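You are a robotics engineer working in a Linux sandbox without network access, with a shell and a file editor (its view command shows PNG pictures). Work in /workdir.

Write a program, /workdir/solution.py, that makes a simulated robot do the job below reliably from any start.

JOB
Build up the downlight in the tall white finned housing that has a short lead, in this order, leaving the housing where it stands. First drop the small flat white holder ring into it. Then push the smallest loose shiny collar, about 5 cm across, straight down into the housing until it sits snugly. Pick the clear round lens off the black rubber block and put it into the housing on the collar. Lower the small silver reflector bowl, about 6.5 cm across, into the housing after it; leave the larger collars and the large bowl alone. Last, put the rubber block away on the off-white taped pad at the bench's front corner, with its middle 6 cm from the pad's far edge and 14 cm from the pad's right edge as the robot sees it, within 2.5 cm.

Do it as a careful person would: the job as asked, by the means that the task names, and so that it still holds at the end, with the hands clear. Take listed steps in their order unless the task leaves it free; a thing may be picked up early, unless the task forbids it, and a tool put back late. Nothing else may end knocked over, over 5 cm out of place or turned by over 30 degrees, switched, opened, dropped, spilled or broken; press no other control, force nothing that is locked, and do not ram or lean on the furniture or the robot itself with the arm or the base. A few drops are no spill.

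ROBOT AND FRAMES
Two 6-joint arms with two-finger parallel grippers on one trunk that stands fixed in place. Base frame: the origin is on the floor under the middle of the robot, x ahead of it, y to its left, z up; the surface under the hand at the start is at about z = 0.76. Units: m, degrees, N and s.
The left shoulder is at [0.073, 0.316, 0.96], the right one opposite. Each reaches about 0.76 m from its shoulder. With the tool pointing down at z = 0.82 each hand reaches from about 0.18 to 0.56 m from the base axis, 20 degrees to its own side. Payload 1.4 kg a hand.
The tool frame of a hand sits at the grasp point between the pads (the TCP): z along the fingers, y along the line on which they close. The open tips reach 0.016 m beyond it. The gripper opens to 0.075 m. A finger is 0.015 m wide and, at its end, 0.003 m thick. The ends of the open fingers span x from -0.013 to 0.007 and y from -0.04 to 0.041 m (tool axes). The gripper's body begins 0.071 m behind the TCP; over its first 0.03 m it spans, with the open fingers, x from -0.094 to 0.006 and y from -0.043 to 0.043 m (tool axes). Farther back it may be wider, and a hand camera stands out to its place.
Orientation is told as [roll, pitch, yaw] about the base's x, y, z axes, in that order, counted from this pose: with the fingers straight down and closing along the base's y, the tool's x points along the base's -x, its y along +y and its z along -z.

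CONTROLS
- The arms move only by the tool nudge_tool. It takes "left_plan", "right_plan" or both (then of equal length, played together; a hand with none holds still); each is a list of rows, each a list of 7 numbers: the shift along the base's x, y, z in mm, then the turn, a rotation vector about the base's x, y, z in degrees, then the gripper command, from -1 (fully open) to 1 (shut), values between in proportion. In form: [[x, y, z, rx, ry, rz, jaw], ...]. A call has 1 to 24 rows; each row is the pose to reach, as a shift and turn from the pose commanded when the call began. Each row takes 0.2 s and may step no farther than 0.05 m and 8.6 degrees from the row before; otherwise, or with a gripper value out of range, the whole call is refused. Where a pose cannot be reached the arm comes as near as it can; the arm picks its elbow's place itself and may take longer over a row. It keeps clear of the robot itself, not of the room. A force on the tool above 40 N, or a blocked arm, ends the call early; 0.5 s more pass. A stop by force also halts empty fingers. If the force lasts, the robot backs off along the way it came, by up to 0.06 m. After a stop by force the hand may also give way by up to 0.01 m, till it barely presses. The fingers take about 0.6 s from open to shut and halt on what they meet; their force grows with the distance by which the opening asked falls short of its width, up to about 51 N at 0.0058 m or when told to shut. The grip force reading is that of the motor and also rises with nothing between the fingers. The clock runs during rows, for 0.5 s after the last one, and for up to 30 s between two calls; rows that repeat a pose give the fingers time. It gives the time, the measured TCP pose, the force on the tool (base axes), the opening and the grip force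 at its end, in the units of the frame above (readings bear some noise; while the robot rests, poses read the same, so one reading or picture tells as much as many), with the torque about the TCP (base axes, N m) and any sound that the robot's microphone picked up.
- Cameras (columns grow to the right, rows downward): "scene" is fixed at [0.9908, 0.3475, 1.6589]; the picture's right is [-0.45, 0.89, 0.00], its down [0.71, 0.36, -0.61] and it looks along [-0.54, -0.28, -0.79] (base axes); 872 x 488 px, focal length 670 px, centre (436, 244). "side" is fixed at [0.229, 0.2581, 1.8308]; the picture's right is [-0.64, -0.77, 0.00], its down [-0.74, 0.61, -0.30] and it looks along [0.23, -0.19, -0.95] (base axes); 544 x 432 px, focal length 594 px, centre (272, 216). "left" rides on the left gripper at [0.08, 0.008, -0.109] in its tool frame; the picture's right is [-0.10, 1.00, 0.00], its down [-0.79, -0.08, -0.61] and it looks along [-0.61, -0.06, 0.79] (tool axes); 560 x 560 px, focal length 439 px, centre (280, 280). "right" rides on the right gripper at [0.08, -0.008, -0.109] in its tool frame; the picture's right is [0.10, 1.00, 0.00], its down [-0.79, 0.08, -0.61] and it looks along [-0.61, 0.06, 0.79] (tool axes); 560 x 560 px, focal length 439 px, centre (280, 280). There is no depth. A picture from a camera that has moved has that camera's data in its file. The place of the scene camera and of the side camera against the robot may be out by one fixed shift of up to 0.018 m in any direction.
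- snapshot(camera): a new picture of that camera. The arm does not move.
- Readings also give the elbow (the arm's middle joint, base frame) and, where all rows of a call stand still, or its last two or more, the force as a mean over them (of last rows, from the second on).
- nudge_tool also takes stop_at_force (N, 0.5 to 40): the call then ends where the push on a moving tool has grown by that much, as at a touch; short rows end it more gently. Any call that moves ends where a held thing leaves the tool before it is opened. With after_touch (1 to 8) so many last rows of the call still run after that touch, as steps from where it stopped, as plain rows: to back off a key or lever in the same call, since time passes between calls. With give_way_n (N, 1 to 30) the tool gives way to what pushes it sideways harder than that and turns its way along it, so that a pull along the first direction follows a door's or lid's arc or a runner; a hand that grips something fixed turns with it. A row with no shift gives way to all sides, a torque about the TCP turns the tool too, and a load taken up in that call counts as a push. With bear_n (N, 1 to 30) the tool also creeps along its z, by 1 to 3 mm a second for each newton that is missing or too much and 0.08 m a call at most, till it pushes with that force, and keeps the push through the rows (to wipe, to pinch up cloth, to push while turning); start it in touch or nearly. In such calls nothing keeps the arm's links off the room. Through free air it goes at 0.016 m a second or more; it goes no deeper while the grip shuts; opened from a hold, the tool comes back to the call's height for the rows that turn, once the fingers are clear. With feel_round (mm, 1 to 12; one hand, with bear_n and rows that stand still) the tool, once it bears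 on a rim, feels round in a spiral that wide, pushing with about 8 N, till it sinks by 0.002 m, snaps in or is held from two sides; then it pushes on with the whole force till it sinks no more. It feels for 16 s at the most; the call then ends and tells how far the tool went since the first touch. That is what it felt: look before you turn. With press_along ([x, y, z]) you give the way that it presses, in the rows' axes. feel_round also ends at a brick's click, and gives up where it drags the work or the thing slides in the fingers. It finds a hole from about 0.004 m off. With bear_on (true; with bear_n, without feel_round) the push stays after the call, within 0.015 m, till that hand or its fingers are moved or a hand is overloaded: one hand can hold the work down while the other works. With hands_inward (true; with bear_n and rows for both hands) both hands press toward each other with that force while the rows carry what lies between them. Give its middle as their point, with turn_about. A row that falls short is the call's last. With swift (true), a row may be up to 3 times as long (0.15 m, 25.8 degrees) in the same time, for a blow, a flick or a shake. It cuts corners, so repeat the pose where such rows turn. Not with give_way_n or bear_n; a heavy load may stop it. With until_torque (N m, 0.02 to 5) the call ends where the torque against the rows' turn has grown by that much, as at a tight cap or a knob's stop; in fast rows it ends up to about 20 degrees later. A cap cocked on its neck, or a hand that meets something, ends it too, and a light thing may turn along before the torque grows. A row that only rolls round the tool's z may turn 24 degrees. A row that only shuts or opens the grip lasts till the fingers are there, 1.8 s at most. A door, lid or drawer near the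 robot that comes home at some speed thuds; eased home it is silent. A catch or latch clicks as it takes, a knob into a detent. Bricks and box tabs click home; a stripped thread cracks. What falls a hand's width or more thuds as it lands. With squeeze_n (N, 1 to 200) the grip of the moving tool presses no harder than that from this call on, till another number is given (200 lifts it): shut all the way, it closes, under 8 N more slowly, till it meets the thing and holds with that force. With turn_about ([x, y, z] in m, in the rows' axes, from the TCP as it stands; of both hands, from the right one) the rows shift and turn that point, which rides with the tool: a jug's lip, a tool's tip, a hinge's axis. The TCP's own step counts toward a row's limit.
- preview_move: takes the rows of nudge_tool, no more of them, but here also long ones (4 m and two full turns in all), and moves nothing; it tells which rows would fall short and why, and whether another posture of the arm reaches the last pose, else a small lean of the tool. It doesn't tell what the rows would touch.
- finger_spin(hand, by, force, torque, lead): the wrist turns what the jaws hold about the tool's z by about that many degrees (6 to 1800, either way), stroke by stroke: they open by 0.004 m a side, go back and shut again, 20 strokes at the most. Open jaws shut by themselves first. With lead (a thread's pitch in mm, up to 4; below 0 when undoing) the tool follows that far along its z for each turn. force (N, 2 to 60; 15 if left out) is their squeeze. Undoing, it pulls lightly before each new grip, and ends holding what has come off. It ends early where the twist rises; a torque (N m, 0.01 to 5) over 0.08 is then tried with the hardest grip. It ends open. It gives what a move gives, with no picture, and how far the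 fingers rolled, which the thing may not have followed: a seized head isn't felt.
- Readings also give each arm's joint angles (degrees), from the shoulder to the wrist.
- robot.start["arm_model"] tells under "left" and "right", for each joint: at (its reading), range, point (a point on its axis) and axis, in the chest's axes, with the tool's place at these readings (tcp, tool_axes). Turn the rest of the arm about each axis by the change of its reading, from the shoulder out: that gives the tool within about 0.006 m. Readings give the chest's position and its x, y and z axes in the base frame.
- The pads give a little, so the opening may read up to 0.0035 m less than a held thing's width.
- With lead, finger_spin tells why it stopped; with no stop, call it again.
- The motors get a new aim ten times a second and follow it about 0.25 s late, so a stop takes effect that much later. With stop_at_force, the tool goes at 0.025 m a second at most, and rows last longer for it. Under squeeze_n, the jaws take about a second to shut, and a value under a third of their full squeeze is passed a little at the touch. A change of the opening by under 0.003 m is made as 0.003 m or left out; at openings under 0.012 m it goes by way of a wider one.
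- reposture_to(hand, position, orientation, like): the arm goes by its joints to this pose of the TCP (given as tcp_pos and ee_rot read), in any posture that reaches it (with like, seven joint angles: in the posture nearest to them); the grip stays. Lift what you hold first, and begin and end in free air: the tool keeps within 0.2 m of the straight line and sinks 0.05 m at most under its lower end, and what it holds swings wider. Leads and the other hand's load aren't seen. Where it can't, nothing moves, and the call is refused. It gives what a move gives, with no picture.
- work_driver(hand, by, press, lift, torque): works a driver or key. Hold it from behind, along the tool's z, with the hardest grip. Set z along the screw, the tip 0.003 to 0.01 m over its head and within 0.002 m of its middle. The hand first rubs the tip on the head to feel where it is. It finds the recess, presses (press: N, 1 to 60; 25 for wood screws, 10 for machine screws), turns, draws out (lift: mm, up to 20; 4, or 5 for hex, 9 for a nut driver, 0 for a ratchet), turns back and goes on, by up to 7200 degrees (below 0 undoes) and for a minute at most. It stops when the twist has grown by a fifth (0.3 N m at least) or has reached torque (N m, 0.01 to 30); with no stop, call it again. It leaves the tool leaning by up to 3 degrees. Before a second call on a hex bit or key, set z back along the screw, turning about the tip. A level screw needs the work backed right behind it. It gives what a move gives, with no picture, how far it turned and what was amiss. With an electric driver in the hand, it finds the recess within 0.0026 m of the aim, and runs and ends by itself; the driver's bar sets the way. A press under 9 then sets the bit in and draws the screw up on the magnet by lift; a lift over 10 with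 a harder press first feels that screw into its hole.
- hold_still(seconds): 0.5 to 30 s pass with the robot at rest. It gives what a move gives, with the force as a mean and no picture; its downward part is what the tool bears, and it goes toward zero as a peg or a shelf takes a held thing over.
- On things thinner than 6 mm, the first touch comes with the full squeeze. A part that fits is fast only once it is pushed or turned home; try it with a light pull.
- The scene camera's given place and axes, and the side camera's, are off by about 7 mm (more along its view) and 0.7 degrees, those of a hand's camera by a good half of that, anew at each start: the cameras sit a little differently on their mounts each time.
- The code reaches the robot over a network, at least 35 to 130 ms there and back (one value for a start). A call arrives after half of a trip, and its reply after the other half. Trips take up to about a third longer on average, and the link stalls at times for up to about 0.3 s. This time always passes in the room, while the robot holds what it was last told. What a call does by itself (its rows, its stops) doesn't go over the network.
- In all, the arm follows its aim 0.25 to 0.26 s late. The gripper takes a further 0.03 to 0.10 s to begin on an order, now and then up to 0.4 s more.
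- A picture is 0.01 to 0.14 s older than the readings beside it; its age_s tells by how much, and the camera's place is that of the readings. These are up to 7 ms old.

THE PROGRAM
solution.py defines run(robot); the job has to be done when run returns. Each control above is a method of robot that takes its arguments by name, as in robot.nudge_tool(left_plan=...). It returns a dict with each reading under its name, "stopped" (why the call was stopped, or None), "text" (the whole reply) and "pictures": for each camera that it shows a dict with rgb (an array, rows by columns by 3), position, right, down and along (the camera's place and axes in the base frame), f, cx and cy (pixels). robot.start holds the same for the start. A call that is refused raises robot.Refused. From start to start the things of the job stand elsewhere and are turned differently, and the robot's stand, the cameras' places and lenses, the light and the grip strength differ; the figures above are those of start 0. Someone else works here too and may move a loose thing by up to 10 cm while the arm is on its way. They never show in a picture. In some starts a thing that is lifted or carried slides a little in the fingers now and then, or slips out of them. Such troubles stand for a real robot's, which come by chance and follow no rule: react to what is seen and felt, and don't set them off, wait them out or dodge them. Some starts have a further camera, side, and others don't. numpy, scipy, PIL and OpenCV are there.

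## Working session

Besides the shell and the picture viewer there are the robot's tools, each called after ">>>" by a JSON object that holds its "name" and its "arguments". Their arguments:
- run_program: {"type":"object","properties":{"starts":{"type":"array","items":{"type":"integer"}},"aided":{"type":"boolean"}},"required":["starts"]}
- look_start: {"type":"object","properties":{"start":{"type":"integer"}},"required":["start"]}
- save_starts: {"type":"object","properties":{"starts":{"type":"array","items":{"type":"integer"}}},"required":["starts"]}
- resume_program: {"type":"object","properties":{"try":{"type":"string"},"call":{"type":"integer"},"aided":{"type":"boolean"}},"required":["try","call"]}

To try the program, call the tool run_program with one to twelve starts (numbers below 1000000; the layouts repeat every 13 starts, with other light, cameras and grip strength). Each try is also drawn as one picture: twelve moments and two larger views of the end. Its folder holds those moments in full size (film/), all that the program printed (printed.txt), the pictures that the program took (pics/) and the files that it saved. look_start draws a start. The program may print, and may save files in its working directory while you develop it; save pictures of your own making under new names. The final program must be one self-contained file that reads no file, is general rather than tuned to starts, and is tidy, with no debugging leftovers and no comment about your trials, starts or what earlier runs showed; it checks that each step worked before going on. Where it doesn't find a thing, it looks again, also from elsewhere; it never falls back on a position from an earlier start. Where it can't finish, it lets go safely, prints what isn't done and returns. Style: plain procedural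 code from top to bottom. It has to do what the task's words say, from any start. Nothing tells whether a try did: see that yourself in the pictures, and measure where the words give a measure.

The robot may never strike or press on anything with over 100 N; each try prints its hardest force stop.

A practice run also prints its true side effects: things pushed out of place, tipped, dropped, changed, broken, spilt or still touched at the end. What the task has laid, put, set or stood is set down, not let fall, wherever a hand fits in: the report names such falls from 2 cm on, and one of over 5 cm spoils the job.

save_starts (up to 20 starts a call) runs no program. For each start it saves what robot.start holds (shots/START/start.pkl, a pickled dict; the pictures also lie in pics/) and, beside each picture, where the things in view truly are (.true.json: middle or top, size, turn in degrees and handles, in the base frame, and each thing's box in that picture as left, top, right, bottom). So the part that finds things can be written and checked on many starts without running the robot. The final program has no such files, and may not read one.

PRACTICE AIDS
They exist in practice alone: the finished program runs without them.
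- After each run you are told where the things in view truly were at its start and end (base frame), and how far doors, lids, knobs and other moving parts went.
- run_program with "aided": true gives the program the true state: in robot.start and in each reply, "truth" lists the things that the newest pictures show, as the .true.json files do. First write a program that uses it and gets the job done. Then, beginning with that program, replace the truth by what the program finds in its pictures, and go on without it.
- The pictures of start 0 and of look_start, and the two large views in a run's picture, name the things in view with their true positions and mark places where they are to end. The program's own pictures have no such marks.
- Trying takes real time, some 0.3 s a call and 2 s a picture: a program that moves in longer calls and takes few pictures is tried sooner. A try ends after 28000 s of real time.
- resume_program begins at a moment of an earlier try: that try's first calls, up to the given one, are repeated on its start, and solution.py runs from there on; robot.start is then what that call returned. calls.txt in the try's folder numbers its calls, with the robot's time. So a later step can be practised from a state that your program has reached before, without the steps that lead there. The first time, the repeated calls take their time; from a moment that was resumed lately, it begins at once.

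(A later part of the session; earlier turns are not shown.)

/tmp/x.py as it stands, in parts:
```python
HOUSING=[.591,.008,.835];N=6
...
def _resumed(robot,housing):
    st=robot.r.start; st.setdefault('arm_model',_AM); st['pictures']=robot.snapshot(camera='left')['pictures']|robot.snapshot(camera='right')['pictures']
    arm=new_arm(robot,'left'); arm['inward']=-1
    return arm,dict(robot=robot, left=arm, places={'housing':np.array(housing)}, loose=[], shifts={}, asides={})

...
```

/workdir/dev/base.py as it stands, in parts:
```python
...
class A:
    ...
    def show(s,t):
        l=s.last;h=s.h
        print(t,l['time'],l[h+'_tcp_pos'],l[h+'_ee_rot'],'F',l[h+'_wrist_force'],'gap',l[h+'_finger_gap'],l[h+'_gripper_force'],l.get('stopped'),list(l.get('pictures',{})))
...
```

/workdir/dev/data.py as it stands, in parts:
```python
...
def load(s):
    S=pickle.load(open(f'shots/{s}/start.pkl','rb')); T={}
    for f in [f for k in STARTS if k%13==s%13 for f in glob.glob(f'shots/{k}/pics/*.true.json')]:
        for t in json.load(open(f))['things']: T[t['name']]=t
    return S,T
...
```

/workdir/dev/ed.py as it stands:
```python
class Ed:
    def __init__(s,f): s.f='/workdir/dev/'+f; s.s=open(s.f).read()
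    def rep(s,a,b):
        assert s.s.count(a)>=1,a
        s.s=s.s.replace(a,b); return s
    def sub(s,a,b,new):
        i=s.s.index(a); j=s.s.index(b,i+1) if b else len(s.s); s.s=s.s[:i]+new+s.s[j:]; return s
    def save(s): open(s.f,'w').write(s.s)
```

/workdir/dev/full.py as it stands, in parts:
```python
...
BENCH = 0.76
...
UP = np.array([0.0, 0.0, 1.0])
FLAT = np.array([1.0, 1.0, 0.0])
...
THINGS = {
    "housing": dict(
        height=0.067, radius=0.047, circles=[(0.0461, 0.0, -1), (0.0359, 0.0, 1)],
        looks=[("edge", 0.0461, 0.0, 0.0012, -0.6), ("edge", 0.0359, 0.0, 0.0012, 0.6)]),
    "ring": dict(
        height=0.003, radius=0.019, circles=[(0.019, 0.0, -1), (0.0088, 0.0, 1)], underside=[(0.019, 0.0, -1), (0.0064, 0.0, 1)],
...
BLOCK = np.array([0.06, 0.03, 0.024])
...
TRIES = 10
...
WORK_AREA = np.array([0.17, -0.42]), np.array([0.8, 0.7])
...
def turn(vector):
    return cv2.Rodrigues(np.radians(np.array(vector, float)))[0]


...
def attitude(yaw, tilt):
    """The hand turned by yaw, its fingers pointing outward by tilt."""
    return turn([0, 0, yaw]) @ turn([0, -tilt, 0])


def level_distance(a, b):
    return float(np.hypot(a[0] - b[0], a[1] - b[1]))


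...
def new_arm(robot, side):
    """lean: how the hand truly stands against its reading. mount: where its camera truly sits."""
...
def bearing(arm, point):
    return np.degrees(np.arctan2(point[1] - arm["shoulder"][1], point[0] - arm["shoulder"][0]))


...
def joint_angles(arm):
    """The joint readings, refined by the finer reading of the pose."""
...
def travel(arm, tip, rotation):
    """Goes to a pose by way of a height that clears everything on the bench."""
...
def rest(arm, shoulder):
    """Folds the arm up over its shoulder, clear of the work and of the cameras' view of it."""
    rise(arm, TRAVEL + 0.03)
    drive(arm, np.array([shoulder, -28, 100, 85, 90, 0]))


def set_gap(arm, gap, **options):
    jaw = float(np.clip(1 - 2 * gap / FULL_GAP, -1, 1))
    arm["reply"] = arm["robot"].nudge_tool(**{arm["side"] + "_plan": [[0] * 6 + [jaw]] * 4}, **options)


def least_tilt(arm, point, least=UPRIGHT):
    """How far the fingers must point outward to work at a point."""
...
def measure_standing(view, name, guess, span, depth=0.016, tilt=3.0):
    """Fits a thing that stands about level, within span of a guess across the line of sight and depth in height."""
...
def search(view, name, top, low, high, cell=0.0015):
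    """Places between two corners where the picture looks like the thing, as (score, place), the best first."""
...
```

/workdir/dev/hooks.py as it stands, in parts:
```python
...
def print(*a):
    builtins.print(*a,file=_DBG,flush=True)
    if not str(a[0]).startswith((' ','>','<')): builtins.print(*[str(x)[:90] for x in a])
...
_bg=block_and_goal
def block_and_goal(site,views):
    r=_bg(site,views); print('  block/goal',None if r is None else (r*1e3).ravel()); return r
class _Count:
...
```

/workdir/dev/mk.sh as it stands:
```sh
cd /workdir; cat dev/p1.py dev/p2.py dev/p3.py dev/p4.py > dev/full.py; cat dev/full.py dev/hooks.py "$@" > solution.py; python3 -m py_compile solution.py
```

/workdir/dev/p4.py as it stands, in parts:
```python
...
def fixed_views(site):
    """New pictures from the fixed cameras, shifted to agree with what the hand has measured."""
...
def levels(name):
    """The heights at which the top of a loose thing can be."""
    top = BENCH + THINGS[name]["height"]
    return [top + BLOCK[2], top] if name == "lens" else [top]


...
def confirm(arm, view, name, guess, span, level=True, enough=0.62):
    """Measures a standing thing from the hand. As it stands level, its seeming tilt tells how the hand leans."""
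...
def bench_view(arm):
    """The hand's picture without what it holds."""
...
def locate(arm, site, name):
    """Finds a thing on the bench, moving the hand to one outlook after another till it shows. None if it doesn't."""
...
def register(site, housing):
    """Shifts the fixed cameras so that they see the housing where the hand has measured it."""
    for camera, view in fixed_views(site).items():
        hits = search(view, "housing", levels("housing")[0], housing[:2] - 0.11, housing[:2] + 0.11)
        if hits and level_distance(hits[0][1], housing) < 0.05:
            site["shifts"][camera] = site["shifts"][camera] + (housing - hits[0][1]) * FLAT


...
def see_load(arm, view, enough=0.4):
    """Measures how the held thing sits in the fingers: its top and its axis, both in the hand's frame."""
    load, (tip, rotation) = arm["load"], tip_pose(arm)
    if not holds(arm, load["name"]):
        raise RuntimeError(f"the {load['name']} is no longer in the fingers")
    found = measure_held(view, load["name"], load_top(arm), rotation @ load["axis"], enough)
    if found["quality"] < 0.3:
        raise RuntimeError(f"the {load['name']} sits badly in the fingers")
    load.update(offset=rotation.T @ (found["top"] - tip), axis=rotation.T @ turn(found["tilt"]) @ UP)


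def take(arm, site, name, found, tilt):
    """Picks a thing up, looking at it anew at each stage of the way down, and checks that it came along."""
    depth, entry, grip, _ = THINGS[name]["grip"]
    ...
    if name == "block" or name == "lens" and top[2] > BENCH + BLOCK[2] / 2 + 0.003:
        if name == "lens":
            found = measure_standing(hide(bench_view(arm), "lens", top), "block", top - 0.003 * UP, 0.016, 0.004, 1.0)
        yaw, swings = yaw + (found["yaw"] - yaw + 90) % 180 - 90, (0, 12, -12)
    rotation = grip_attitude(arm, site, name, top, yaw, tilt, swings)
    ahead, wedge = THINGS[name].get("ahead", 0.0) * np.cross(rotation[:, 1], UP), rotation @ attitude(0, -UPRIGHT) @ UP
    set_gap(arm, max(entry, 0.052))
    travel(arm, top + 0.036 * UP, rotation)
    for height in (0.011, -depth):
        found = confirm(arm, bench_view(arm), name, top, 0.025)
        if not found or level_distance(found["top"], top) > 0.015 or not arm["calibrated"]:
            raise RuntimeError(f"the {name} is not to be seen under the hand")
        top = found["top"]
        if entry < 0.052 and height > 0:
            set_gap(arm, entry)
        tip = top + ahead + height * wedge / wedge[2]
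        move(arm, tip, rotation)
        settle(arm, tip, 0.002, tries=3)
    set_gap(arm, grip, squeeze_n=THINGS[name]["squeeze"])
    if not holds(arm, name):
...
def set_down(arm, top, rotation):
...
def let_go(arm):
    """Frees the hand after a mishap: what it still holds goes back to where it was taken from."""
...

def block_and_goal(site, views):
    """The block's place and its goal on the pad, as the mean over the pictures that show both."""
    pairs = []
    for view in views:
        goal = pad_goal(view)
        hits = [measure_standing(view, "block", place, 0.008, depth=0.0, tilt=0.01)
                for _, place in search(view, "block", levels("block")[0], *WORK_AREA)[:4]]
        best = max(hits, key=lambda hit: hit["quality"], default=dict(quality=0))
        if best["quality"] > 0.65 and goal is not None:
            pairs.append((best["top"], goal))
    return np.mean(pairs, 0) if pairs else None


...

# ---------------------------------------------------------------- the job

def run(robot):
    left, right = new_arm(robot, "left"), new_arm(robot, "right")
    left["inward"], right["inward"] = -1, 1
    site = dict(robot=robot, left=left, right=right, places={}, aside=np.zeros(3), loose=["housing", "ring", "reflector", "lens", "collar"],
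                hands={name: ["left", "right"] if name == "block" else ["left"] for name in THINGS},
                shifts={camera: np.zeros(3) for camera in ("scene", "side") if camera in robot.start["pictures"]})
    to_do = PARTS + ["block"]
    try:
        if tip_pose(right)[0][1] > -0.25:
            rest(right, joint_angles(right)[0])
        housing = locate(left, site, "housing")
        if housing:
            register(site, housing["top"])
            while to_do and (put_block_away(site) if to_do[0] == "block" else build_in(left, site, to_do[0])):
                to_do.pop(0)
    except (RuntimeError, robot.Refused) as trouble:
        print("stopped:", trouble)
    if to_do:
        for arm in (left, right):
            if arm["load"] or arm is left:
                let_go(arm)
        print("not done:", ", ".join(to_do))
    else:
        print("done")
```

```bash
cd /workdir; grep -n -B8 -A12 "^collar: stopped" runs/028_start8/dbg.txt | sed 's/  */ /g' | cut -c1-170; for r in 020_start1 028_start9 031_start25 035_start18 035_start22 043_start16 043_start17 043_start28 046_start33; do echo $r; grep -B3 -A2 "STOPPED.*left the tool" runs/$r/dbg.txt | grep "^ *\. " | sed 's/  */ /g; s/ F \[[^]]*\]//' | cut -c1-150; done
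```

```text
77- [18] see_load collar [404.5 -13.3 813.1] d [-0.7 -0.9 1.7] tilt [0.7 1. ] q 0.93 err [-3.5 -4.3 9.1]
78-> put_in ['collar'] t=53.1 call=67
79-> line_up [0.0025] t=53.1 call=67
80- . 68 move<rise tip [405.5 -14.6 879.8] F [-2.5 2.4 -2.4] gap 48.3/0 H [572 58 794] t0 col-H [-162 -73] bot 759 t13
81- STOPPED reposture_to stopped (left hand): the held thing left the tool; the commanded pose is now the measured one 
82- . 69 move<travel tip [405.6 -13.9 879.3] F [-2.8 4. -1.4] gap 37.8/0 H [572 58 794] t0 col-H [-159 -72] bot 760 t0
83-< raised line_up RuntimeError('stopped (left hand): the held thing left the tool; the commanded pose is now the measured one')
84-< raised put_in RuntimeError('stopped (left hand): the held thing left the tool; the commanded pose is now the measured one')
85:collar: stopped (left hand): the held thing left the tool; the commanded pose is now the measured one
86-> let_go [] t=54.8 call=69
87- . 71 gap>75.0 tip [405.8 -13.7 879.4] F [ 0. 0.5 -0.6] gap 74.9/0 H [572 58 794] t0 col-H [-159 -72] bot 760 t0
88-> locate ['collar'] t=58.8 call=71
89- . 74 move<travel tip [382.3 10.3 936. ] F [-8.4 7.9 -4.3] gap 74.9/0 H [572 58 794] t0 col-H [-159 -72] bot 760 t0
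90- [19] confirm collar [411.7 -15.3 790.8] d [-0.8 1.7 2.8] tilt [0.5 0.3] q 0.84 err [-1.3 -1.3 2.8]
91-> take ['collar', 25] t=61.6 call=75
92- . 76 gap>66.0 tip [382.6 10.6 935.2] F [-0.3 0. 0.3] gap 66.8/0 H [572 58 794] t0 col-H [-159 -72] bot 760 t0
93- . 77 move<travel tip [412.6 -17.6 875.7] F [ 5.8 -6.8 0.3] gap 66.8/0 H [572 58 794] t0 col-H [-159 -72] bot 760 t0
94- . 78 move<travel tip [412.4 -17.2 829. ] F [ 0.4 -1. 1.4] gap 66.8/0 H [572 58 794] t0 col-H [-159 -72] bot 760 t0
95- [20] confirm collar [409.4 -18.6 794.4] d [-3.1 -1.8 3.3] tilt [-0.3 -0.1] q 0.89 err [-3.6 -4.6 6.4]
96- . 80 move<take tip [409.6 -18.4 805.1] F [ 3.1 -1.7 1.3] gap 66.8/0 H [572 58 794] t0 col-H [-159 -72] bot 760 t0
97- [21] confirm collar [407.4 -20.3 795. ] d [-1.8 -2. 0.5] tilt [0.1 0.1] q 0.91 err [-5.6 -6.3 7. ]
020_start1
028_start9
 . 39 move<sink_loose tip [617.2 201.3 814.1] gap 25.7/0 H [620 203 794] t0 rin-H [ 8 -2] bot 776 t0
031_start25
 . 21 move<take tip [433.7 377.7 760.1] gap 52.1/0 H [575 148 794] t0
 . 22 gap>0.0 tip [433.9 379.7 760. ] gap 36.1/11 H [575 148 794] t0
 . 23 move<take tip [432.5 378.8 778. ] gap 26.9/0 H [575 148 794] t0 rin-H [-135 229] bot 760 t0
 . 37 move<take tip [436.4 378.1 760. ] gap 51.0/0 H [575 148 794] t0 rin-H [-135 229] bot 760 t0
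 . 38 gap>0.0 tip [436.6 378.5 760. ] gap 36.1/14 H [575 148 794] t0 rin-H [-135 229] bot 760 t0
 . 39 move<take tip [435.7 378.7 777.4] gap 25.2/0 H [575 148 794] t0 rin-H [-135 227] bot 760 t0
035_start18
 . 27 travel<line_up tip [533.3 356.3 878.3] gap 37.0/13 H [598 131 794] t0 rin-H [-63 222] bot 875 t1
 . 28 travel<line_up tip [553.9 281. 876.3] gap 37.0/13 H [598 131 794] t0 rin-H [-43 148] bot 873 t1
 . 29 travel<line_up tip [574.8 204.6 876. ] gap 34.7/0 H [598 131 794] t0 rin-H [-22 68] bot 763 t40
 . 30 move<travel tip [575.4 203.9 876.4] gap 22.8/0 H [598 131 794] t0 rin-H [-3 94] bot 760 t0
035_start22
 . 26 move<rise tip [616.4 365.4 883.3] gap 37.2/14 H [620 203 794] t0 rin-H [ -3 161] bot 879 t1
 . 27 travel<line_up tip [616.3 308.8 878.7] gap 34.3/0 H [620 203 794] t0 rin-H [ 1 106] bot 824 t39
 . 28 travel<line_up tip [616. 308.3 880.1] gap 22.6/0 H [620 203 794] t0 rin-H [ 6 80] bot 760 t0
043_start16
 . 29 travel<line_up tip [557.2 280.1 880.5] gap 37.2/14 H [467 103 794] t0 rin-H [ 90 177] bot 872 t1
 . 30 travel<line_up tip [527.3 220. 878.4] gap 37.2/14 H [467 103 794] t0 rin-H [ 60 118] bot 870 t2
 . 31 travel<line_up tip [495.8 158.3 876. ] gap 37.2/14 H [467 103 794] t0 rin-H [30 60] bot 867 t2
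 . 32 move<travel tip [465.1 97.2 874. ] gap 25.4/0 H [467 103 794] t0 rin-H [11 -9] bot 776 t0
043_start17
 . 22 move<take tip [551.2 352.1 760.3] gap 52.0/0 H [626 158 794] t0
 . 23 gap>0.0 tip [551.1 352.1 760.3] gap 36.6/15 H [626 158 794] t0
 . 24 move<take tip [550.3 351.2 777.8] gap 25.3/0 H [626 158 794] t0 rin-H [-74 198] bot 760 t0
043_start28
 . 24 move<rise tip [556.8 178.7 881.8] gap 36.6/12 H [489 65 794] t0 rin-H [ 68 115] bot 875 t0
 . 25 travel<line_up tip [521.7 116.4 877. ] gap 36.6/12 H [489 65 794] t0 rin-H [33 53] bot 870 t0
 . 26 move<travel tip [493.8 67.1 874.5] gap 25.4/0 H [489 65 794] t0 rin-H [69 63] bot 760 t180
046_start33
 . 21 move<take tip [597.7 201.5 764.3] gap 51.8/0 H [597 33 794] t0
 . 22 trim<settle tip [597.8 201.9 764.6] gap 52.2/0 H [597 33 794] t0
 . 23 gap>0.0 tip [598. 201.6 764.6] gap 36.2/13 H [597 33 794] t0
 . 24 move<take tip [597.3 199.4 779.9] gap 24.6/0 H [597 33 794] t0 rin-H [ 9 165] bot 760 t0
```

```bash
cd /workdir; cat dev/t17.py | head -40; for p in ring collar lens; do for r in 50 51; do python3 dev/t17.py $p $r; done; done 2>&1 | cut -c1-150; grep -c "> centre_collar" runs/04[36]*/dbg.txt runs/05*/dbg.txt | grep -v ":0"
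```

```text
import glob,re,os,sys,numpy as np
np.set_printoptions(precision=1,suppress=True)
num=lambda s:np.array([float(x) for x in re.findall(r'-?\d+\.?\d*',s)])
part=sys.argv[1]
for d in sorted(glob.glob('runs/0*_start*')):
    f=d+'/dbg.txt'
    if not os.path.exists(f) or int(d[5:8])<int(sys.argv[2]): continue
    L=open(f).read().split('\n')
    for i,l in enumerate(L):
        if l.startswith('  release '+part):
            top=num(l.split('top')[1].split('off')[0]); off=num(l.split('off')[1])
            rim=[x for x in L[:i] if 'confirm housing' in x][-1]; rim=num(rim.split('housing')[1].split('d')[0])
            T=[num(x) for x in L[i:i+12] if 'TRUE' in x and part in x]
            ring=[x for x in L[:i] if 'rin-H' in x]; ring=num(ring[-1].split('rin-H')[1])[:2] if ring else None
            if not T: continue
            t=T[0]; true=(t[:2]-t[6:8])*1e3
            b=np.arctan2(rim[1]-300,rim[0]-60); R=np.array([[np.cos(b),np.sin(b)],[-np.sin(b),np.cos(b)]])
            print(d[5:],'meas',R@(top-rim)[:2],'true',R@true,'err',R@(true-(top-rim)[:2]),'ring',R@ring,'rel %.1f'%np.linalg.norm(true-ring),'off',off,'t',t[3],'z %.0f'%(t[4]*1e3),'->',(T[1][3],T[1][4]) if len(T)>1 else '')
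050_start29 meas [ 0.2 -0.2] true [ 3.6 -0.4] err [ 3.4 -0.2] ring [ 3.6 -0.4] rel 0.0 off [-0.2 -0.7  5.9] t 4.0 z 802 -> (np.float64(0.0), np.float6
050_start30 meas [-0.2  0.9] true [1.  0.2] err [ 1.2 -0.6] ring [1.  0.2] rel 0.0 off [-1.9  0.9  3.4] t 2.0 z 800 -> (np.float64(0.0), np.float64(0.
050_start31 meas [-0.3  0.3] true [0. 0.] err [ 0.3 -0.3] ring [0. 0.] rel 0.0 off [ 0.1 -0.6  3.3] t 3.0 z 801 -> (np.float64(0.0), np.float64(0.776)
050_start34 meas [0.7 0.6] true [0.9 0.4] err [ 0.2 -0.1] ring [0.9 0.4] rel 0.0 off [-0.1 -0.3  4.6] t 1.0 z 802 -> (np.float64(0.0), np.float64(0.77
050_start35 meas [-0.9  0.1] true [2.  0.3] err [2.9 0.2] ring [2.  0.3] rel 0.0 off [-0.8 -0.2  5. ] t 1.0 z 800 -> (np.float64(0.0), np.float64(0.77
050_start36 meas [-0.4 -0.2] true [0. 0.] err [0.4 0.2] ring [0. 0.] rel 0.0 off [-1.8  1.1  4.1] t 3.0 z 797 -> (np.float64(0.0), np.float64(0.776))
051_start37 meas [ 0.4 -0.8] true [0.9 0.3] err [0.6 1.1] ring [0.9 0.3] rel 0.0 off [ 0.5 -0.9  5.4] t 3.0 z 802 -> (np.float64(0.0), np.float64(0.77
051_start38 meas [0.9 0.1] true [1.  0.3] err [0.  0.2] ring [1.  0.3] rel 0.0 off [0.8 0.4 2.9] t 2.0 z 797 -> (np.float64(0.0), np.float64(0.776))
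051_start40 meas [0.2 0.4] true [5.4 0.2] err [ 5.1 -0.3] ring [5.4 0.2] rel 0.0 off [-2.1  1.1  7.2] t 2.0 z 799 -> (np.float64(0.0), np.float64(0.77
051_start41 meas [0.6 0.3] true [1.7 1. ] err [1.1 0.6] ring [1.7 1. ] rel 0.0 off [-0.3 -0.4  4.5] t 2.0 z 802 -> (np.float64(0.0), np.float64(0.776)
051_start45 meas [-0.8 -0.9] true [-1.4  0.4] err [-0.6  1.3] ring [-1.4  0.4] rel 0.0 off [-2.2  1.8  2.1] t 1.0 z 800 -> (np.float64(0.0), np.float6
051_start46 meas [ 0.1 -0.8] true [ 2.7 -0.9] err [ 2.6 -0. ] ring [ 2.7 -0.9] rel 0.0 off [-3.7  1.5  3.6] t 2.0 z 804 -> (np.float64(0.0), np.float6
051_start52 meas [-1.3  0.8] true [1.  0.2] err [ 2.3 -0.6] ring [1.  0.2] rel 0.0 off [-2.1  0.5  4.8] t 2.0 z 799 -> (np.float64(0.0), np.float64(0.
051_start58 meas [-0.8 -1.2] true [ 0.1 -2.2] err [ 0.9 -1. ] ring [ 0.1 -2.2] rel 0.0 off [-1.   0.9  3.5] t 1.0 z 804 -> (np.float64(0.0), np.float6
051_start37 meas [ 0.4 -0.8] true [0.9 0.3] err [0.6 1.1] ring [0.9 0.3] rel 0.0 off [ 0.5 -0.9  5.4] t 3.0 z 802 -> (np.float64(0.0), np.float64(0.77
051_start38 meas [0.9 0.1] true [1.  0.3] err [0.  0.2] ring [1.  0.3] rel 0.0 off [0.8 0.4 2.9] t 2.0 z 797 -> (np.float64(0.0), np.float64(0.776))
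051_start40 meas [0.2 0.4] true [5.4 0.2] err [ 5.1 -0.3] ring [5.4 0.2] rel 0.0 off [-2.1  1.1  7.2] t 2.0 z 799 -> (np.float64(0.0), np.float64(0.77
051_start41 meas [0.6 0.3] true [1.7 1. ] err [1.1 0.6] ring [1.7 1. ] rel 0.0 off [-0.3 -0.4  4.5] t 2.0 z 802 -> (np.float64(0.0), np.float64(0.776)
051_start45 meas [-0.8 -0.9] true [-1.4  0.4] err [-0.6  1.3] ring [-1.4  0.4] rel 0.0 off [-2.2  1.8  2.1] t 1.0 z 800 -> (np.float64(0.0), np.float6
051_start46 meas [ 0.1 -0.8] true [ 2.7 -0.9] err [ 2.6 -0. ] ring [ 2.7 -0.9] rel 0.0 off [-3.7  1.5  3.6] t 2.0 z 804 -> (np.float64(0.0), np.float6
051_start52 meas [-1.3  0.8] true [1.  0.2] err [ 2.3 -0.6] ring [1.  0.2] rel 0.0 off [-2.1  0.5  4.8] t 2.0 z 799 -> (np.float64(0.0), np.float64(0.
051_start58 meas [-0.8 -1.2] true [ 0.1 -2.2] err [ 0.9 -1. ] ring [ 0.1 -2.2] rel 0.0 off [-1.   0.9  3.5] t 1.0 z 804 -> (np.float64(0.0), np.float6
050_start29 meas [3.8 1. ] true [4.5 0. ] err [ 0.6 -1. ] ring [ 3.6 -0.4] rel 1.0 off [ 1.4 -0.3 20.3] t 1.0 z 807 -> (np.float64(0.0), np.float64(0.
050_start30 meas [-0.2  0.7] true [-2.2  0.5] err [-2.  -0.2] ring [1.  0.2] rel 3.2 off [-1.5  0.  18.3] t 0.0 z 811 -> (np.float64(0.0), np.float64(
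050_start31 meas [2.4 1.6] true [1.6 1.6] err [-0.8 -0. ] ring [1.9 0.6] rel 1.0 off [ 0.1 -0.5 19.1] t 1.0 z 811 -> (np.float64(0.0), np.float64(0.77
050_start34 meas [0.  1.6] true [1.8 0.9] err [ 1.8 -0.7] ring [0.5 1.3] rel 1.4 off [ 0.3  0.2 20.5] t 2.0 z 811 -> (np.float64(0.0), np.float64(0.77
050_start35 meas [ 2.1 -0.3] true [ 2.1 -0.6] err [ 0.1 -0.3] ring [2.  0.4] rel 1.0 off [ 0.1  0.3 18.7] t 1.0 z 806 -> (np.float64(0.0), np.float64(
050_start36 meas [ 0.1 -0.3] true [-0.4 -1.4] err [-0.4 -1. ] ring [ 1.4 -0.4] rel 2.0 off [ 2.2 -0.4 22.5] t 2.0 z 813 -> (np.float64(0.0), np.float6
051_start37 meas [0.9 1.5] true [1.9 0.6] err [ 1.  -0.8] ring [0. 0.] rel 2.0 off [ 0.8  0.6 20.6] t 3.0 z 809 -> (np.float64(0.0), np.float64(0.776)
051_start38 meas [ 1.3 -0.1] true [ 2.2 -0.4] err [ 0.9 -0.3] ring [1.  0.3] rel 1.4 off [-1.7  1.3 19.6] t 1.0 z 808 -> (np.float64(0.0), np.float64(
051_start40 meas [4.7 1.4] true [4.1 0.7] err [-0.7 -0.7] ring [4.1 0.7] rel 0.0 off [ 1.9 -0.5 21.7] t 1.0 z 809 -> (np.float64(0.0), np.float64(0.77
051_start41 meas [0.2 1.8] true [-1.   1.7] err [-1.2 -0.1] ring [0.9 0.5] rel 2.2 off [ 1.8 -1.  20.7] t 2.0 z 810 -> (np.float64(0.0), np.float64(0.
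051_start45 meas [-0.6  1.6] true [-1.   1.7] err [-0.4  0.1] ring [-1.4  0.4] rel 1.4 off [-4.7  2.9 18.1] t 1.0 z 812 -> (np.float64(0.0), np.float6
051_start46 meas [3.9 0.9] true [4.  0.9] err [0.1 0. ] ring [ 3.6 -0.4] rel 1.4 off [-3.2  1.4 18.1] t 1.0 z 807 -> (np.float64(0.0), np.float64(0.77
051_start52 meas [0.2 0.6] true [-0.2  1. ] err [-0.4  0.3] ring [1.  0.2] rel 1.4 off [-2.3 -0.3 19.6] t 2.0 z 809 -> (np.float64(0.0), np.float64(0.
051_start58 meas [-0.4 -1.3] true [ 1.  -1.7] err [ 1.4 -0.5] ring [ 0.1 -2.2] rel 1.0 off [-2.7  2.1 20.4] t 1.0 z 811 -> (np.float64(0.0), np.float6
051_start37 meas [0.9 1.5] true [1.9 0.6] err [ 1.  -0.8] ring [0. 0.] rel 2.0 off [ 0.8  0.6 20.6] t 3.0 z 809 -> (np.float64(0.0), np.float64(0.776)
051_start38 meas [ 1.3 -0.1] true [ 2.2 -0.4] err [ 0.9 -0.3] ring [1.  0.3] rel 1.4 off [-1.7  1.3 19.6] t 1.0 z 808 -> (np.float64(0.0), np.float64(
051_start40 meas [4.7 1.4] true [4.1 0.7] err [-0.7 -0.7] ring [4.1 0.7] rel 0.0 off [ 1.9 -0.5 21.7] t 1.0 z 809 -> (np.float64(0.0), np.float64(0.77
051_start41 meas [0.2 1.8] true [-1.   1.7] err [-1.2 -0.1] ring [0.9 0.5] rel 2.2 off [ 1.8 -1.  20.7] t 2.0 z 810 -> (np.float64(0.0), np.float64(0.
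051_start45 meas [-0.6  1.6] true [-1.   1.7] err [-0.4  0.1] ring [-1.4  0.4] rel 1.4 off [-4.7  2.9 18.1] t 1.0 z 812 -> (np.float64(0.0), np.float6
051_start46 meas [3.9 0.9] true [4.  0.9] err [0.1 0. ] ring [ 3.6 -0.4] rel 1.4 off [-3.2  1.4 18.1] t 1.0 z 807 -> (np.float64(0.0), np.float64(0.77
051_start52 meas [0.2 0.6] true [-0.2  1. ] err [-0.4  0.3] ring [1.  0.2] rel 1.4 off [-2.3 -0.3 19.6] t 2.0 z 809 -> (np.float64(0.0), np.float64(0.
051_start58 meas [-0.4 -1.3] true [ 1.  -1.7] err [ 1.4 -0.5] ring [ 0.1 -2.2] rel 1.0 off [-2.7  2.1 20.4] t 1.0 z 811 -> (np.float64(0.0), np.float6
050_start29 meas [2.  0.8] true [4.5 0. ] err [ 2.5 -0.8] ring [ 3.6 -0.4] rel 1.0 off [-2.6  1.3  6.5] t 0.0 z 804 -> (np.float64(0.0), np.float64(0.
050_start30 meas [-1.2  1.8] true [0.7 1.2] err [ 1.9 -0.5] ring [1.  0.2] rel 1.0 off [-0.3  0.1  7.6] t 1.0 z 812 -> (np.float64(0.0), np.float64(0.
050_start31 meas [1.8 2.6] true [2.3 2.8] err [0.4 0.2] ring [1.9 0.6] rel 2.2 off [-0.6 -0.5  5.5] t 1.0 z 806 -> (np.float64(0.0), np.float64(0.804)
050_start34 meas [0.5 0.9] true [1.4 1.8] err [0.9 0.9] ring [0.5 1.3] rel 1.0 off [-0.9  0.4  6.2] t 1.0 z 806 -> (np.float64(0.0), np.float64(0.804)
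050_start35 meas [-0.5  0.1] true [1.  0.2] err [1.5 0.1] ring [2.  0.3] rel 1.0 off [ 0.3 -0.1  7.1] t 0.0 z 804 -> (np.float64(0.0), np.float64(0.80
050_start36 meas [ 2.6 -0.1] true [4.5 0.2] err [1.9 0.3] ring [ 1.4 -0.4] rel 3.2 off [-0.8  0.6  5. ] t 1.0 z 805 -> (np.float64(4.0), np.float64(0.
051_start37 meas [-0.5 -0.1] true [0.9 0.3] err [1.5 0.4] ring [0. 0.] rel 1.0 off [-0.6  0.3  6.3] t 2.0 z 804 -> (np.float64(0.0), np.float64(0.804)
051_start38 meas [-0.9  0.2] true [1.  0.3] err [1.8 0.1] ring [1.  0.3] rel 0.0 off [0.4 0.4 7.5] t 1.0 z 804 -> (np.float64(0.0), np.float64(0.804))
051_start40 meas [ 0.9 -0.3] true [ 2.2 -0.1] err [1.4 0.2] ring [4.1 0.7] rel 2.0 off [-0.1  0.4  6.1] t 0.0 z 804 -> (np.float64(0.0), np.float64(0.
051_start41 meas [0.2 3.1] true [1.2 4.1] err [0.9 1. ] ring [0.9 0.5] rel 3.6 off [ 0.3 -0.7  7.6] t 1.0 z 810 -> (np.float64(0.0), np.float64(0.804)
051_start45 meas [-1.1  1.7] true [-0.1  2.2] err [1.1 0.6] ring [-1.4  0.4] rel 2.2 off [-1.7  1.4  6.2] t 1.0 z 809 -> (np.float64(0.0), np.float64(
051_start46 meas [3.8 1. ] true [3.1 0.5] err [-0.7 -0.6] ring [ 3.6 -0.4] rel 1.0 off [-0.6 -0.3  7. ] t 1.0 z 806 -> (np.float64(0.0), np.float64(0.
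051_start52 meas [2.4 0.4] true [3.  0.5] err [0.6 0.1] ring [1.  0.2] rel 2.0 off [-2.   0.2  5.9] t 1.0 z 810 -> (np.float64(0.0), np.float64(0.804)
051_start58 meas [0.5 0.3] true [3.1 0.6] err [2.6 0.3] ring [ 0.1 -2.2] rel 4.1 off [-2.   0.5  6.3] t 0.0 z 807 -> (np.float64(0.0), np.float64(0.80
051_start37 meas [-0.5 -0.1] true [0.9 0.3] err [1.5 0.4] ring [0. 0.] rel 1.0 off [-0.6  0.3  6.3] t 2.0 z 804 -> (np.float64(0.0), np.float64(0.804)
051_start38 meas [-0.9  0.2] true [1.  0.3] err [1.8 0.1] ring [1.  0.3] rel 0.0 off [0.4 0.4 7.5] t 1.0 z 804 -> (np.float64(0.0), np.float64(0.804))
051_start40 meas [ 0.9 -0.3] true [ 2.2 -0.1] err [1.4 0.2] ring [4.1 0.7] rel 2.0 off [-0.1  0.4  6.1] t 0.0 z 804 -> (np.float64(0.0), np.float64(0.
051_start41 meas [0.2 3.1] true [1.2 4.1] err [0.9 1. ] ring [0.9 0.5] rel 3.6 off [ 0.3 -0.7  7.6] t 1.0 z 810 -> (np.float64(0.0), np.float64(0.804)
051_start45 meas [-1.1  1.7] true [-0.1  2.2] err [1.1 0.6] ring [-1.4  0.4] rel 2.2 off [-1.7  1.4  6.2] t 1.0 z 809 -> (np.float64(0.0), np.float64(
051_start46 meas [3.8 1. ] true [3.1 0.5] err [-0.7 -0.6] ring [ 3.6 -0.4] rel 1.0 off [-0.6 -0.3  7. ] t 1.0 z 806 -> (np.float64(0.0), np.float64(0.
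051_start52 meas [2.4 0.4] true [3.  0.5] err [0.6 0.1] ring [1.  0.2] rel 2.0 off [-2.   0.2  5.9] t 1.0 z 810 -> (np.float64(0.0), np.float64(0.804)
051_start58 meas [0.5 0.3] true [3.1 0.6] err [2.6 0.3] ring [ 0.1 -2.2] rel 4.1 off [-2.   0.5  6.3] t 0.0 z 807 -> (np.float64(0.0), np.float64(0.80
runs/043_start20/dbg.txt:1
```

```bash
cd /workdir/dev; for f in 1 2 3 4; do cp p$f.py p${f}_v8.py; done
python3 - <<'E'
from ed import Ed
e=Ed('p4.py')
e.rep('''    for height in (0.011, -depth):
        found = confirm(arm, bench_view(arm), name, top, 0.025)
        if not found or level_distance(found["top"], top) > 0.015 or not arm["calibrated"]:
''','''    for height, allowed in ((0.011, 0.025), (-depth, 0.012)):
        found = confirm(arm, bench_view(arm), name, top, 0.025)
        if not found or level_distance(found["top"], top) > allowed or not arm["calibrated"]:
''')
e.rep('''        raise RuntimeError(f"the {load['name']} sits badly in the fingers")
''','''        raise RuntimeError(f"the {load['name']} sits badly in the fingers")
    if load["name"] == "ring":
        # Taken off the bench, it sits at the very ends of the fingers. If it seems higher, it is farther along the sight.
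        sight = found["top"] - view["position"]
        found["top"] = found["top"] + sight * min(0.0, tip[2] + 0.004 - found["top"][2]) / sight[2]
''')
s=open('p4.py').read()
a=s.index('def block_and_goal'); b=s.index('# ---------------------------------------------------------------- the job')
e.rep(s[a:b],'''def block_and_goal(views):
    """The block's place and its goal on the pad, as the mean over the pictures that show both. None for what doesn't show."""
    goals, pairs = [], []
    for view in views:
        goal = pad_goal(view)
        if goal is None:
            continue
        goals.append(goal)
        hits = [measure_standing(view, "block", place, 0.008, depth=0.0, tilt=0.01)
                for _, place in search(view, "block", levels("block")[0], *WORK_AREA)[:4]]
        best = max(hits, key=lambda hit: hit["quality"], default=dict(quality=0))
        if best["quality"] > 0.65:
            pairs.append((best["top"], goal))
    if pairs:
        return np.mean(pairs, 0)
    return None, np.mean(goals, 0) if goals else None


def look_at_pad(site):
    """Looks with the fixed cameras. If the pad doesn't show, the right arm makes way and the left hand looks too."""
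    left, right = site["left"], site["right"]
    block, goal = block_and_goal(fixed_views(site).values())
    if goal is not None:
        return block, goal
    rest(right, joint_angles(right)[0])
    travel(left, left["shoulder"] * FLAT + turn([0, 0, -55]) @ [0.38, 0, BENCH + 0.25], attitude(-55, 20))
    view = bench_view(left)
    rest(left, -30)
    return block_and_goal([view, *fixed_views(site).values()])


def put_block_away(site):
    """Carries the block to the pad, measures where it has come to lie and moves it again till that is right."""
    left, right = site["left"], site["right"]
    site["loose"].append("block")
    rest(left, -30)
    for _ in range(TRIES):
        block, goal = look_at_pad(site)
        if goal is None:
            return False
        if block is not None and level_distance(block, goal) < 0.011:
            return True
        arm, shoulder = (left, -30) if least_tilt(left, goal) < 42 else (right, 40)
        try:
            if arm is right and joint_angles(arm)[0] < 20:
                rest(arm, joint_angles(arm)[0])
                rest(arm, shoulder)
            found = locate(arm, site, "block")
            if not found or block is None and level_distance(found["top"], goal) < 0.015:
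                rest(arm, shoulder)
                return bool(found)
            tilt = max(least_tilt(arm, goal), least_tilt(arm, found["top"]))
            take(arm, site, "block", found, tilt)
            origin = arm["load"]["origin"]
            if block is None or level_distance(origin, block) > 0.03:
                block = origin * FLAT + levels("block")[0] * UP
            set_down(arm, goal + origin - block + BLOCK[2] * UP, attitude(bearing(arm, goal), tilt))
        except (RuntimeError, arm["robot"].Refused) as trouble:
            print(f"block: {trouble}")
            let_go(arm)
        rest(arm, shoulder)
    return False


''')
e.rep('''    site = dict(robot=robot, left=left, right=right, places={}, aside=np.zeros(3), loose=["housing", "ring", "reflector", "lens", "collar"],
''','''    site = dict(robot=robot, left=left, right=right, places={}, aside=np.zeros(3),
                loose=["housing", "ring", "reflector", "lens", "collar"],
''')
e.rep('''    except (RuntimeError, robot.Refused) as trouble:
        print("stopped:", trouble)''','''    except (RuntimeError, ValueError, robot.Refused) as trouble:
        print("stopped:", trouble)''')
e.save()
e=Ed('hooks.py')
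e.rep('''def block_and_goal(site,views):
    r=_bg(site,views); print('  block/goal',None if r is None else (r*1e3).ravel()); return r''','''def block_and_goal(views):
    r=_bg(views); print('  block/goal',[None if x is None else x*1e3 for x in r]); return r''')
e.save()
E
cat > x15.py <<'E'

def _run(robot):
    left,site=_resumed(robot,HOUSING); P=builtins.print
    right=new_arm(robot,'right'); right['inward']=1
    site.update(right=right,hands={n:['left','right'] if n=='block' else ['left'] for n in THINGS},loose=['housing'],shifts={'scene':np.zeros(3)},aside=np.zeros(3))
    set_gap(left,0.075); h=locate(left,site,'housing'); register(site,h['top'])
    global pad_goal, block_and_goal
    pg=pad_goal
    def blind(view):
        g=pg(view); P('goal','hand' if 'tcp' in view else 'fixed',None if g is None else g*1e3)
        if 'tcp' in view: cv2.imwrite('padview.png',view['grey'])
        return g if 'tcp' in view else None
    pad_goal=blind
    P(put_block_away(site))
E
cd ..; grep -n "put_block_away" runs/051_start52/dbg.txt runs/051_start58/dbg.txt; (echo "HOUSING=[.655,.204,.83]"; cat dev/xr.py dev/x15.py) > /tmp/x.py; sh dev/mk.sh /tmp/x.py; awk 'length>130' dev/full.py | wc -l;  awk 'length>130{print FILENAME": "FNR": "length}' dev/p[1-4].py
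```

```text
runs/051_start52/dbg.txt:268:> put_block_away [] t=165.2 call=201
runs/051_start52/dbg.txt:269:      . 202 put_block_away<g tip [ 204.8  381.5 1070.8] F [ 3.6 -1.4  4.2] gap 20.4/0  H [655 204 794] t0 ref-H [0 0] bot 795 t1
runs/051_start52/dbg.txt:319:      . 239 put_block_away<g tip [ 205.6  384.6 1073.1] F [ 0.1 -0.2  2.7] gap 60.2/0  H [655 204 794] t0 blo-H [-147 -302] bot 762 t0
runs/051_start58/dbg.txt:227:> put_block_away [] t=145.0 call=170
runs/051_start58/dbg.txt:228:      . 171 put_block_away<g tip [ 204.3  383.  1070.6] F [ 2.1 -1.4  2.5] gap 20.5/0  H [593  11 794] t0 ref-H [0 0] bot 795 t1
runs/051_start58/dbg.txt:284:      . 213 put_block_away<g tip [ 190.1 -192.2 1072.5] F [ 0.8 -1.7  1.8] gap 59.8/0  H [593  11 794] t0 blo-H [-137 -312] bot 762 t0
1
dev/p3.py: 180: 131
```

>>> {"name": "resume_program", "arguments": {"try": "051_start52", "call": 201, "aided": true}}

```text
start 52: the program ran to its end; ended at 224 s after 67 calls; force stops 0; side effects: none; picture: runs/052_start52/film.png
truly, at the start (base frame, m): holder ring middle [0.568, 0.358, 0.762], turned 149.0 degrees; downlight housing middle [0.655, 0.204, 0.794], turned -23.0 degrees; reflector collar middle [0.46, 0.14, 0.774], turned -90.0 degrees; first housing mouth top [0.655, 0.204, 0.775], turned -15.0 degrees; lens middle [0.44, 0.24, 0.785], turned -90.0 degrees; reflector middle [0.48, 0.34, 0.776], turned -90.0 degrees; rubber block middle [0.44, 0.24, 0.772], turned -90.0 degrees; taped work pad top [0.434, -0.082, 0.762], turned -90.0 degrees; right driver bit middle [0.425, -0.205, 0.917], turned to -0.0 degrees (shut 0.0, open 360.0); right torque collar middle [0.425, -0.205, 0.971], turned to 60.0 degrees (shut 0.0, open 200.0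); tape roll middle [0.549, -0.268, 0.786], turned -90.0 degrees; right start lever middle [0.438, -0.226, 1.057], turned to -0.0 degrees (shut 0.0, open 4.0); tissue paper middle [0.364, -0.115, 0.762], its own corners [[0.324, -0.096, 0.762], [0.345, -0.155, 0.762], [0.403, -0.133, 0.762], [0.382, -0.075, 0.762]], 100% lying open; LED test bulb middle [0.467, -0.401, 0.69], turned 0.0 degrees; electric screwdriver middle [0.426, -0.205, 1.085], turned -60.0 degrees; rail light plug middle [0.604, -0.411, 0.701], turned 180.0 degrees
truly, at the end (base frame, m): holder ring middle [0.656, 0.204, 0.778], turned 148.0 degrees; downlight housing middle [0.655, 0.204, 0.794], turned -23.0 degrees; reflector collar middle [0.655, 0.205, 0.79], turned -77.0 degrees; first housing mouth top [0.655, 0.204, 0.775], turned -15.0 degrees; lens middle [0.658, 0.206, 0.805], turned -98.0 degrees; reflector middle [0.655, 0.204, 0.812], turned -106.0 degrees; rubber block middle [0.503, -0.116, 0.774], turned -133.0 degrees; taped work pad top [0.434, -0.082, 0.762], turned -90.0 degrees; electric screwdriver middle [0.426, -0.205, 1.085], turned -60.0 degrees; right start lever middle [0.438, -0.226, 1.057], turned to -0.0 degrees (shut 0.0, open 4.0); right torque collar middle [0.425, -0.205, 0.971], turned to 60.0 degrees (shut 0.0, open 200.0); right driver bit middle [0.425, -0.205, 0.917], turned to -0.0 degrees (shut 0.0, open 360.0); tissue paper middle [0.41, 0.456, 0.762], its own corners [[0.401, 0.453, 0.764], [0.406, 0.447, 0.76], [0.419, 0.459, 0.76], [0.413, 0.465, 0.76]], 100% lying open; tissue paper middle [0.364, -0.115, 0.762], its own corners [[0.324, -0.096, 0.762], [0.345, -0.155, 0.762], [0.403, -0.133, 0.762], [0.382, -0.075, 0.762]], 100% lying open;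 tape roll middle [0.549, -0.268, 0.786], turned -90.0 degrees
truly, parts that move: right driver bit turns from 0 (shut) to 360 (open) degrees: -0 at the start, -0 to -0 on the way, -0 at the end; right torque collar turns from 0 (shut) to 200 (open) degrees: 60 at the start, 60 to 60 on the way, 60 at the end; right start lever turns from 0 (shut) to 4 (open) degrees: -0 at the start, -0 to -0 on the way, -0 at the end
goal fixed [ 500.7 -113.1  762. ]
goal hand [ 501.1 -120.1  762. ]
[ WARN:0@200.274] global loadsave.cpp:1063 imwrite_ Unsupported depth image for selected encoder is fallbacked to CV_8U.
goal fixed [ 500.7 -113.2  762. ]
goal fixed [ 500.7 -113.2  762. ]
goal hand [ 513.9 -125.4  762. ]
goal fixed [ 500.7 -113.2  762. ]
True
calls 67 pics 18 real 67 s cpu 5
```

```bash
cd /workdir; sed -n 180p dev/p3.py; sh dev/mk.sh
```

```text
    return [round_outline(view, thing, thing[face]) for face in ("circles", "underside") if face in thing] or [block_outline(view)]
```

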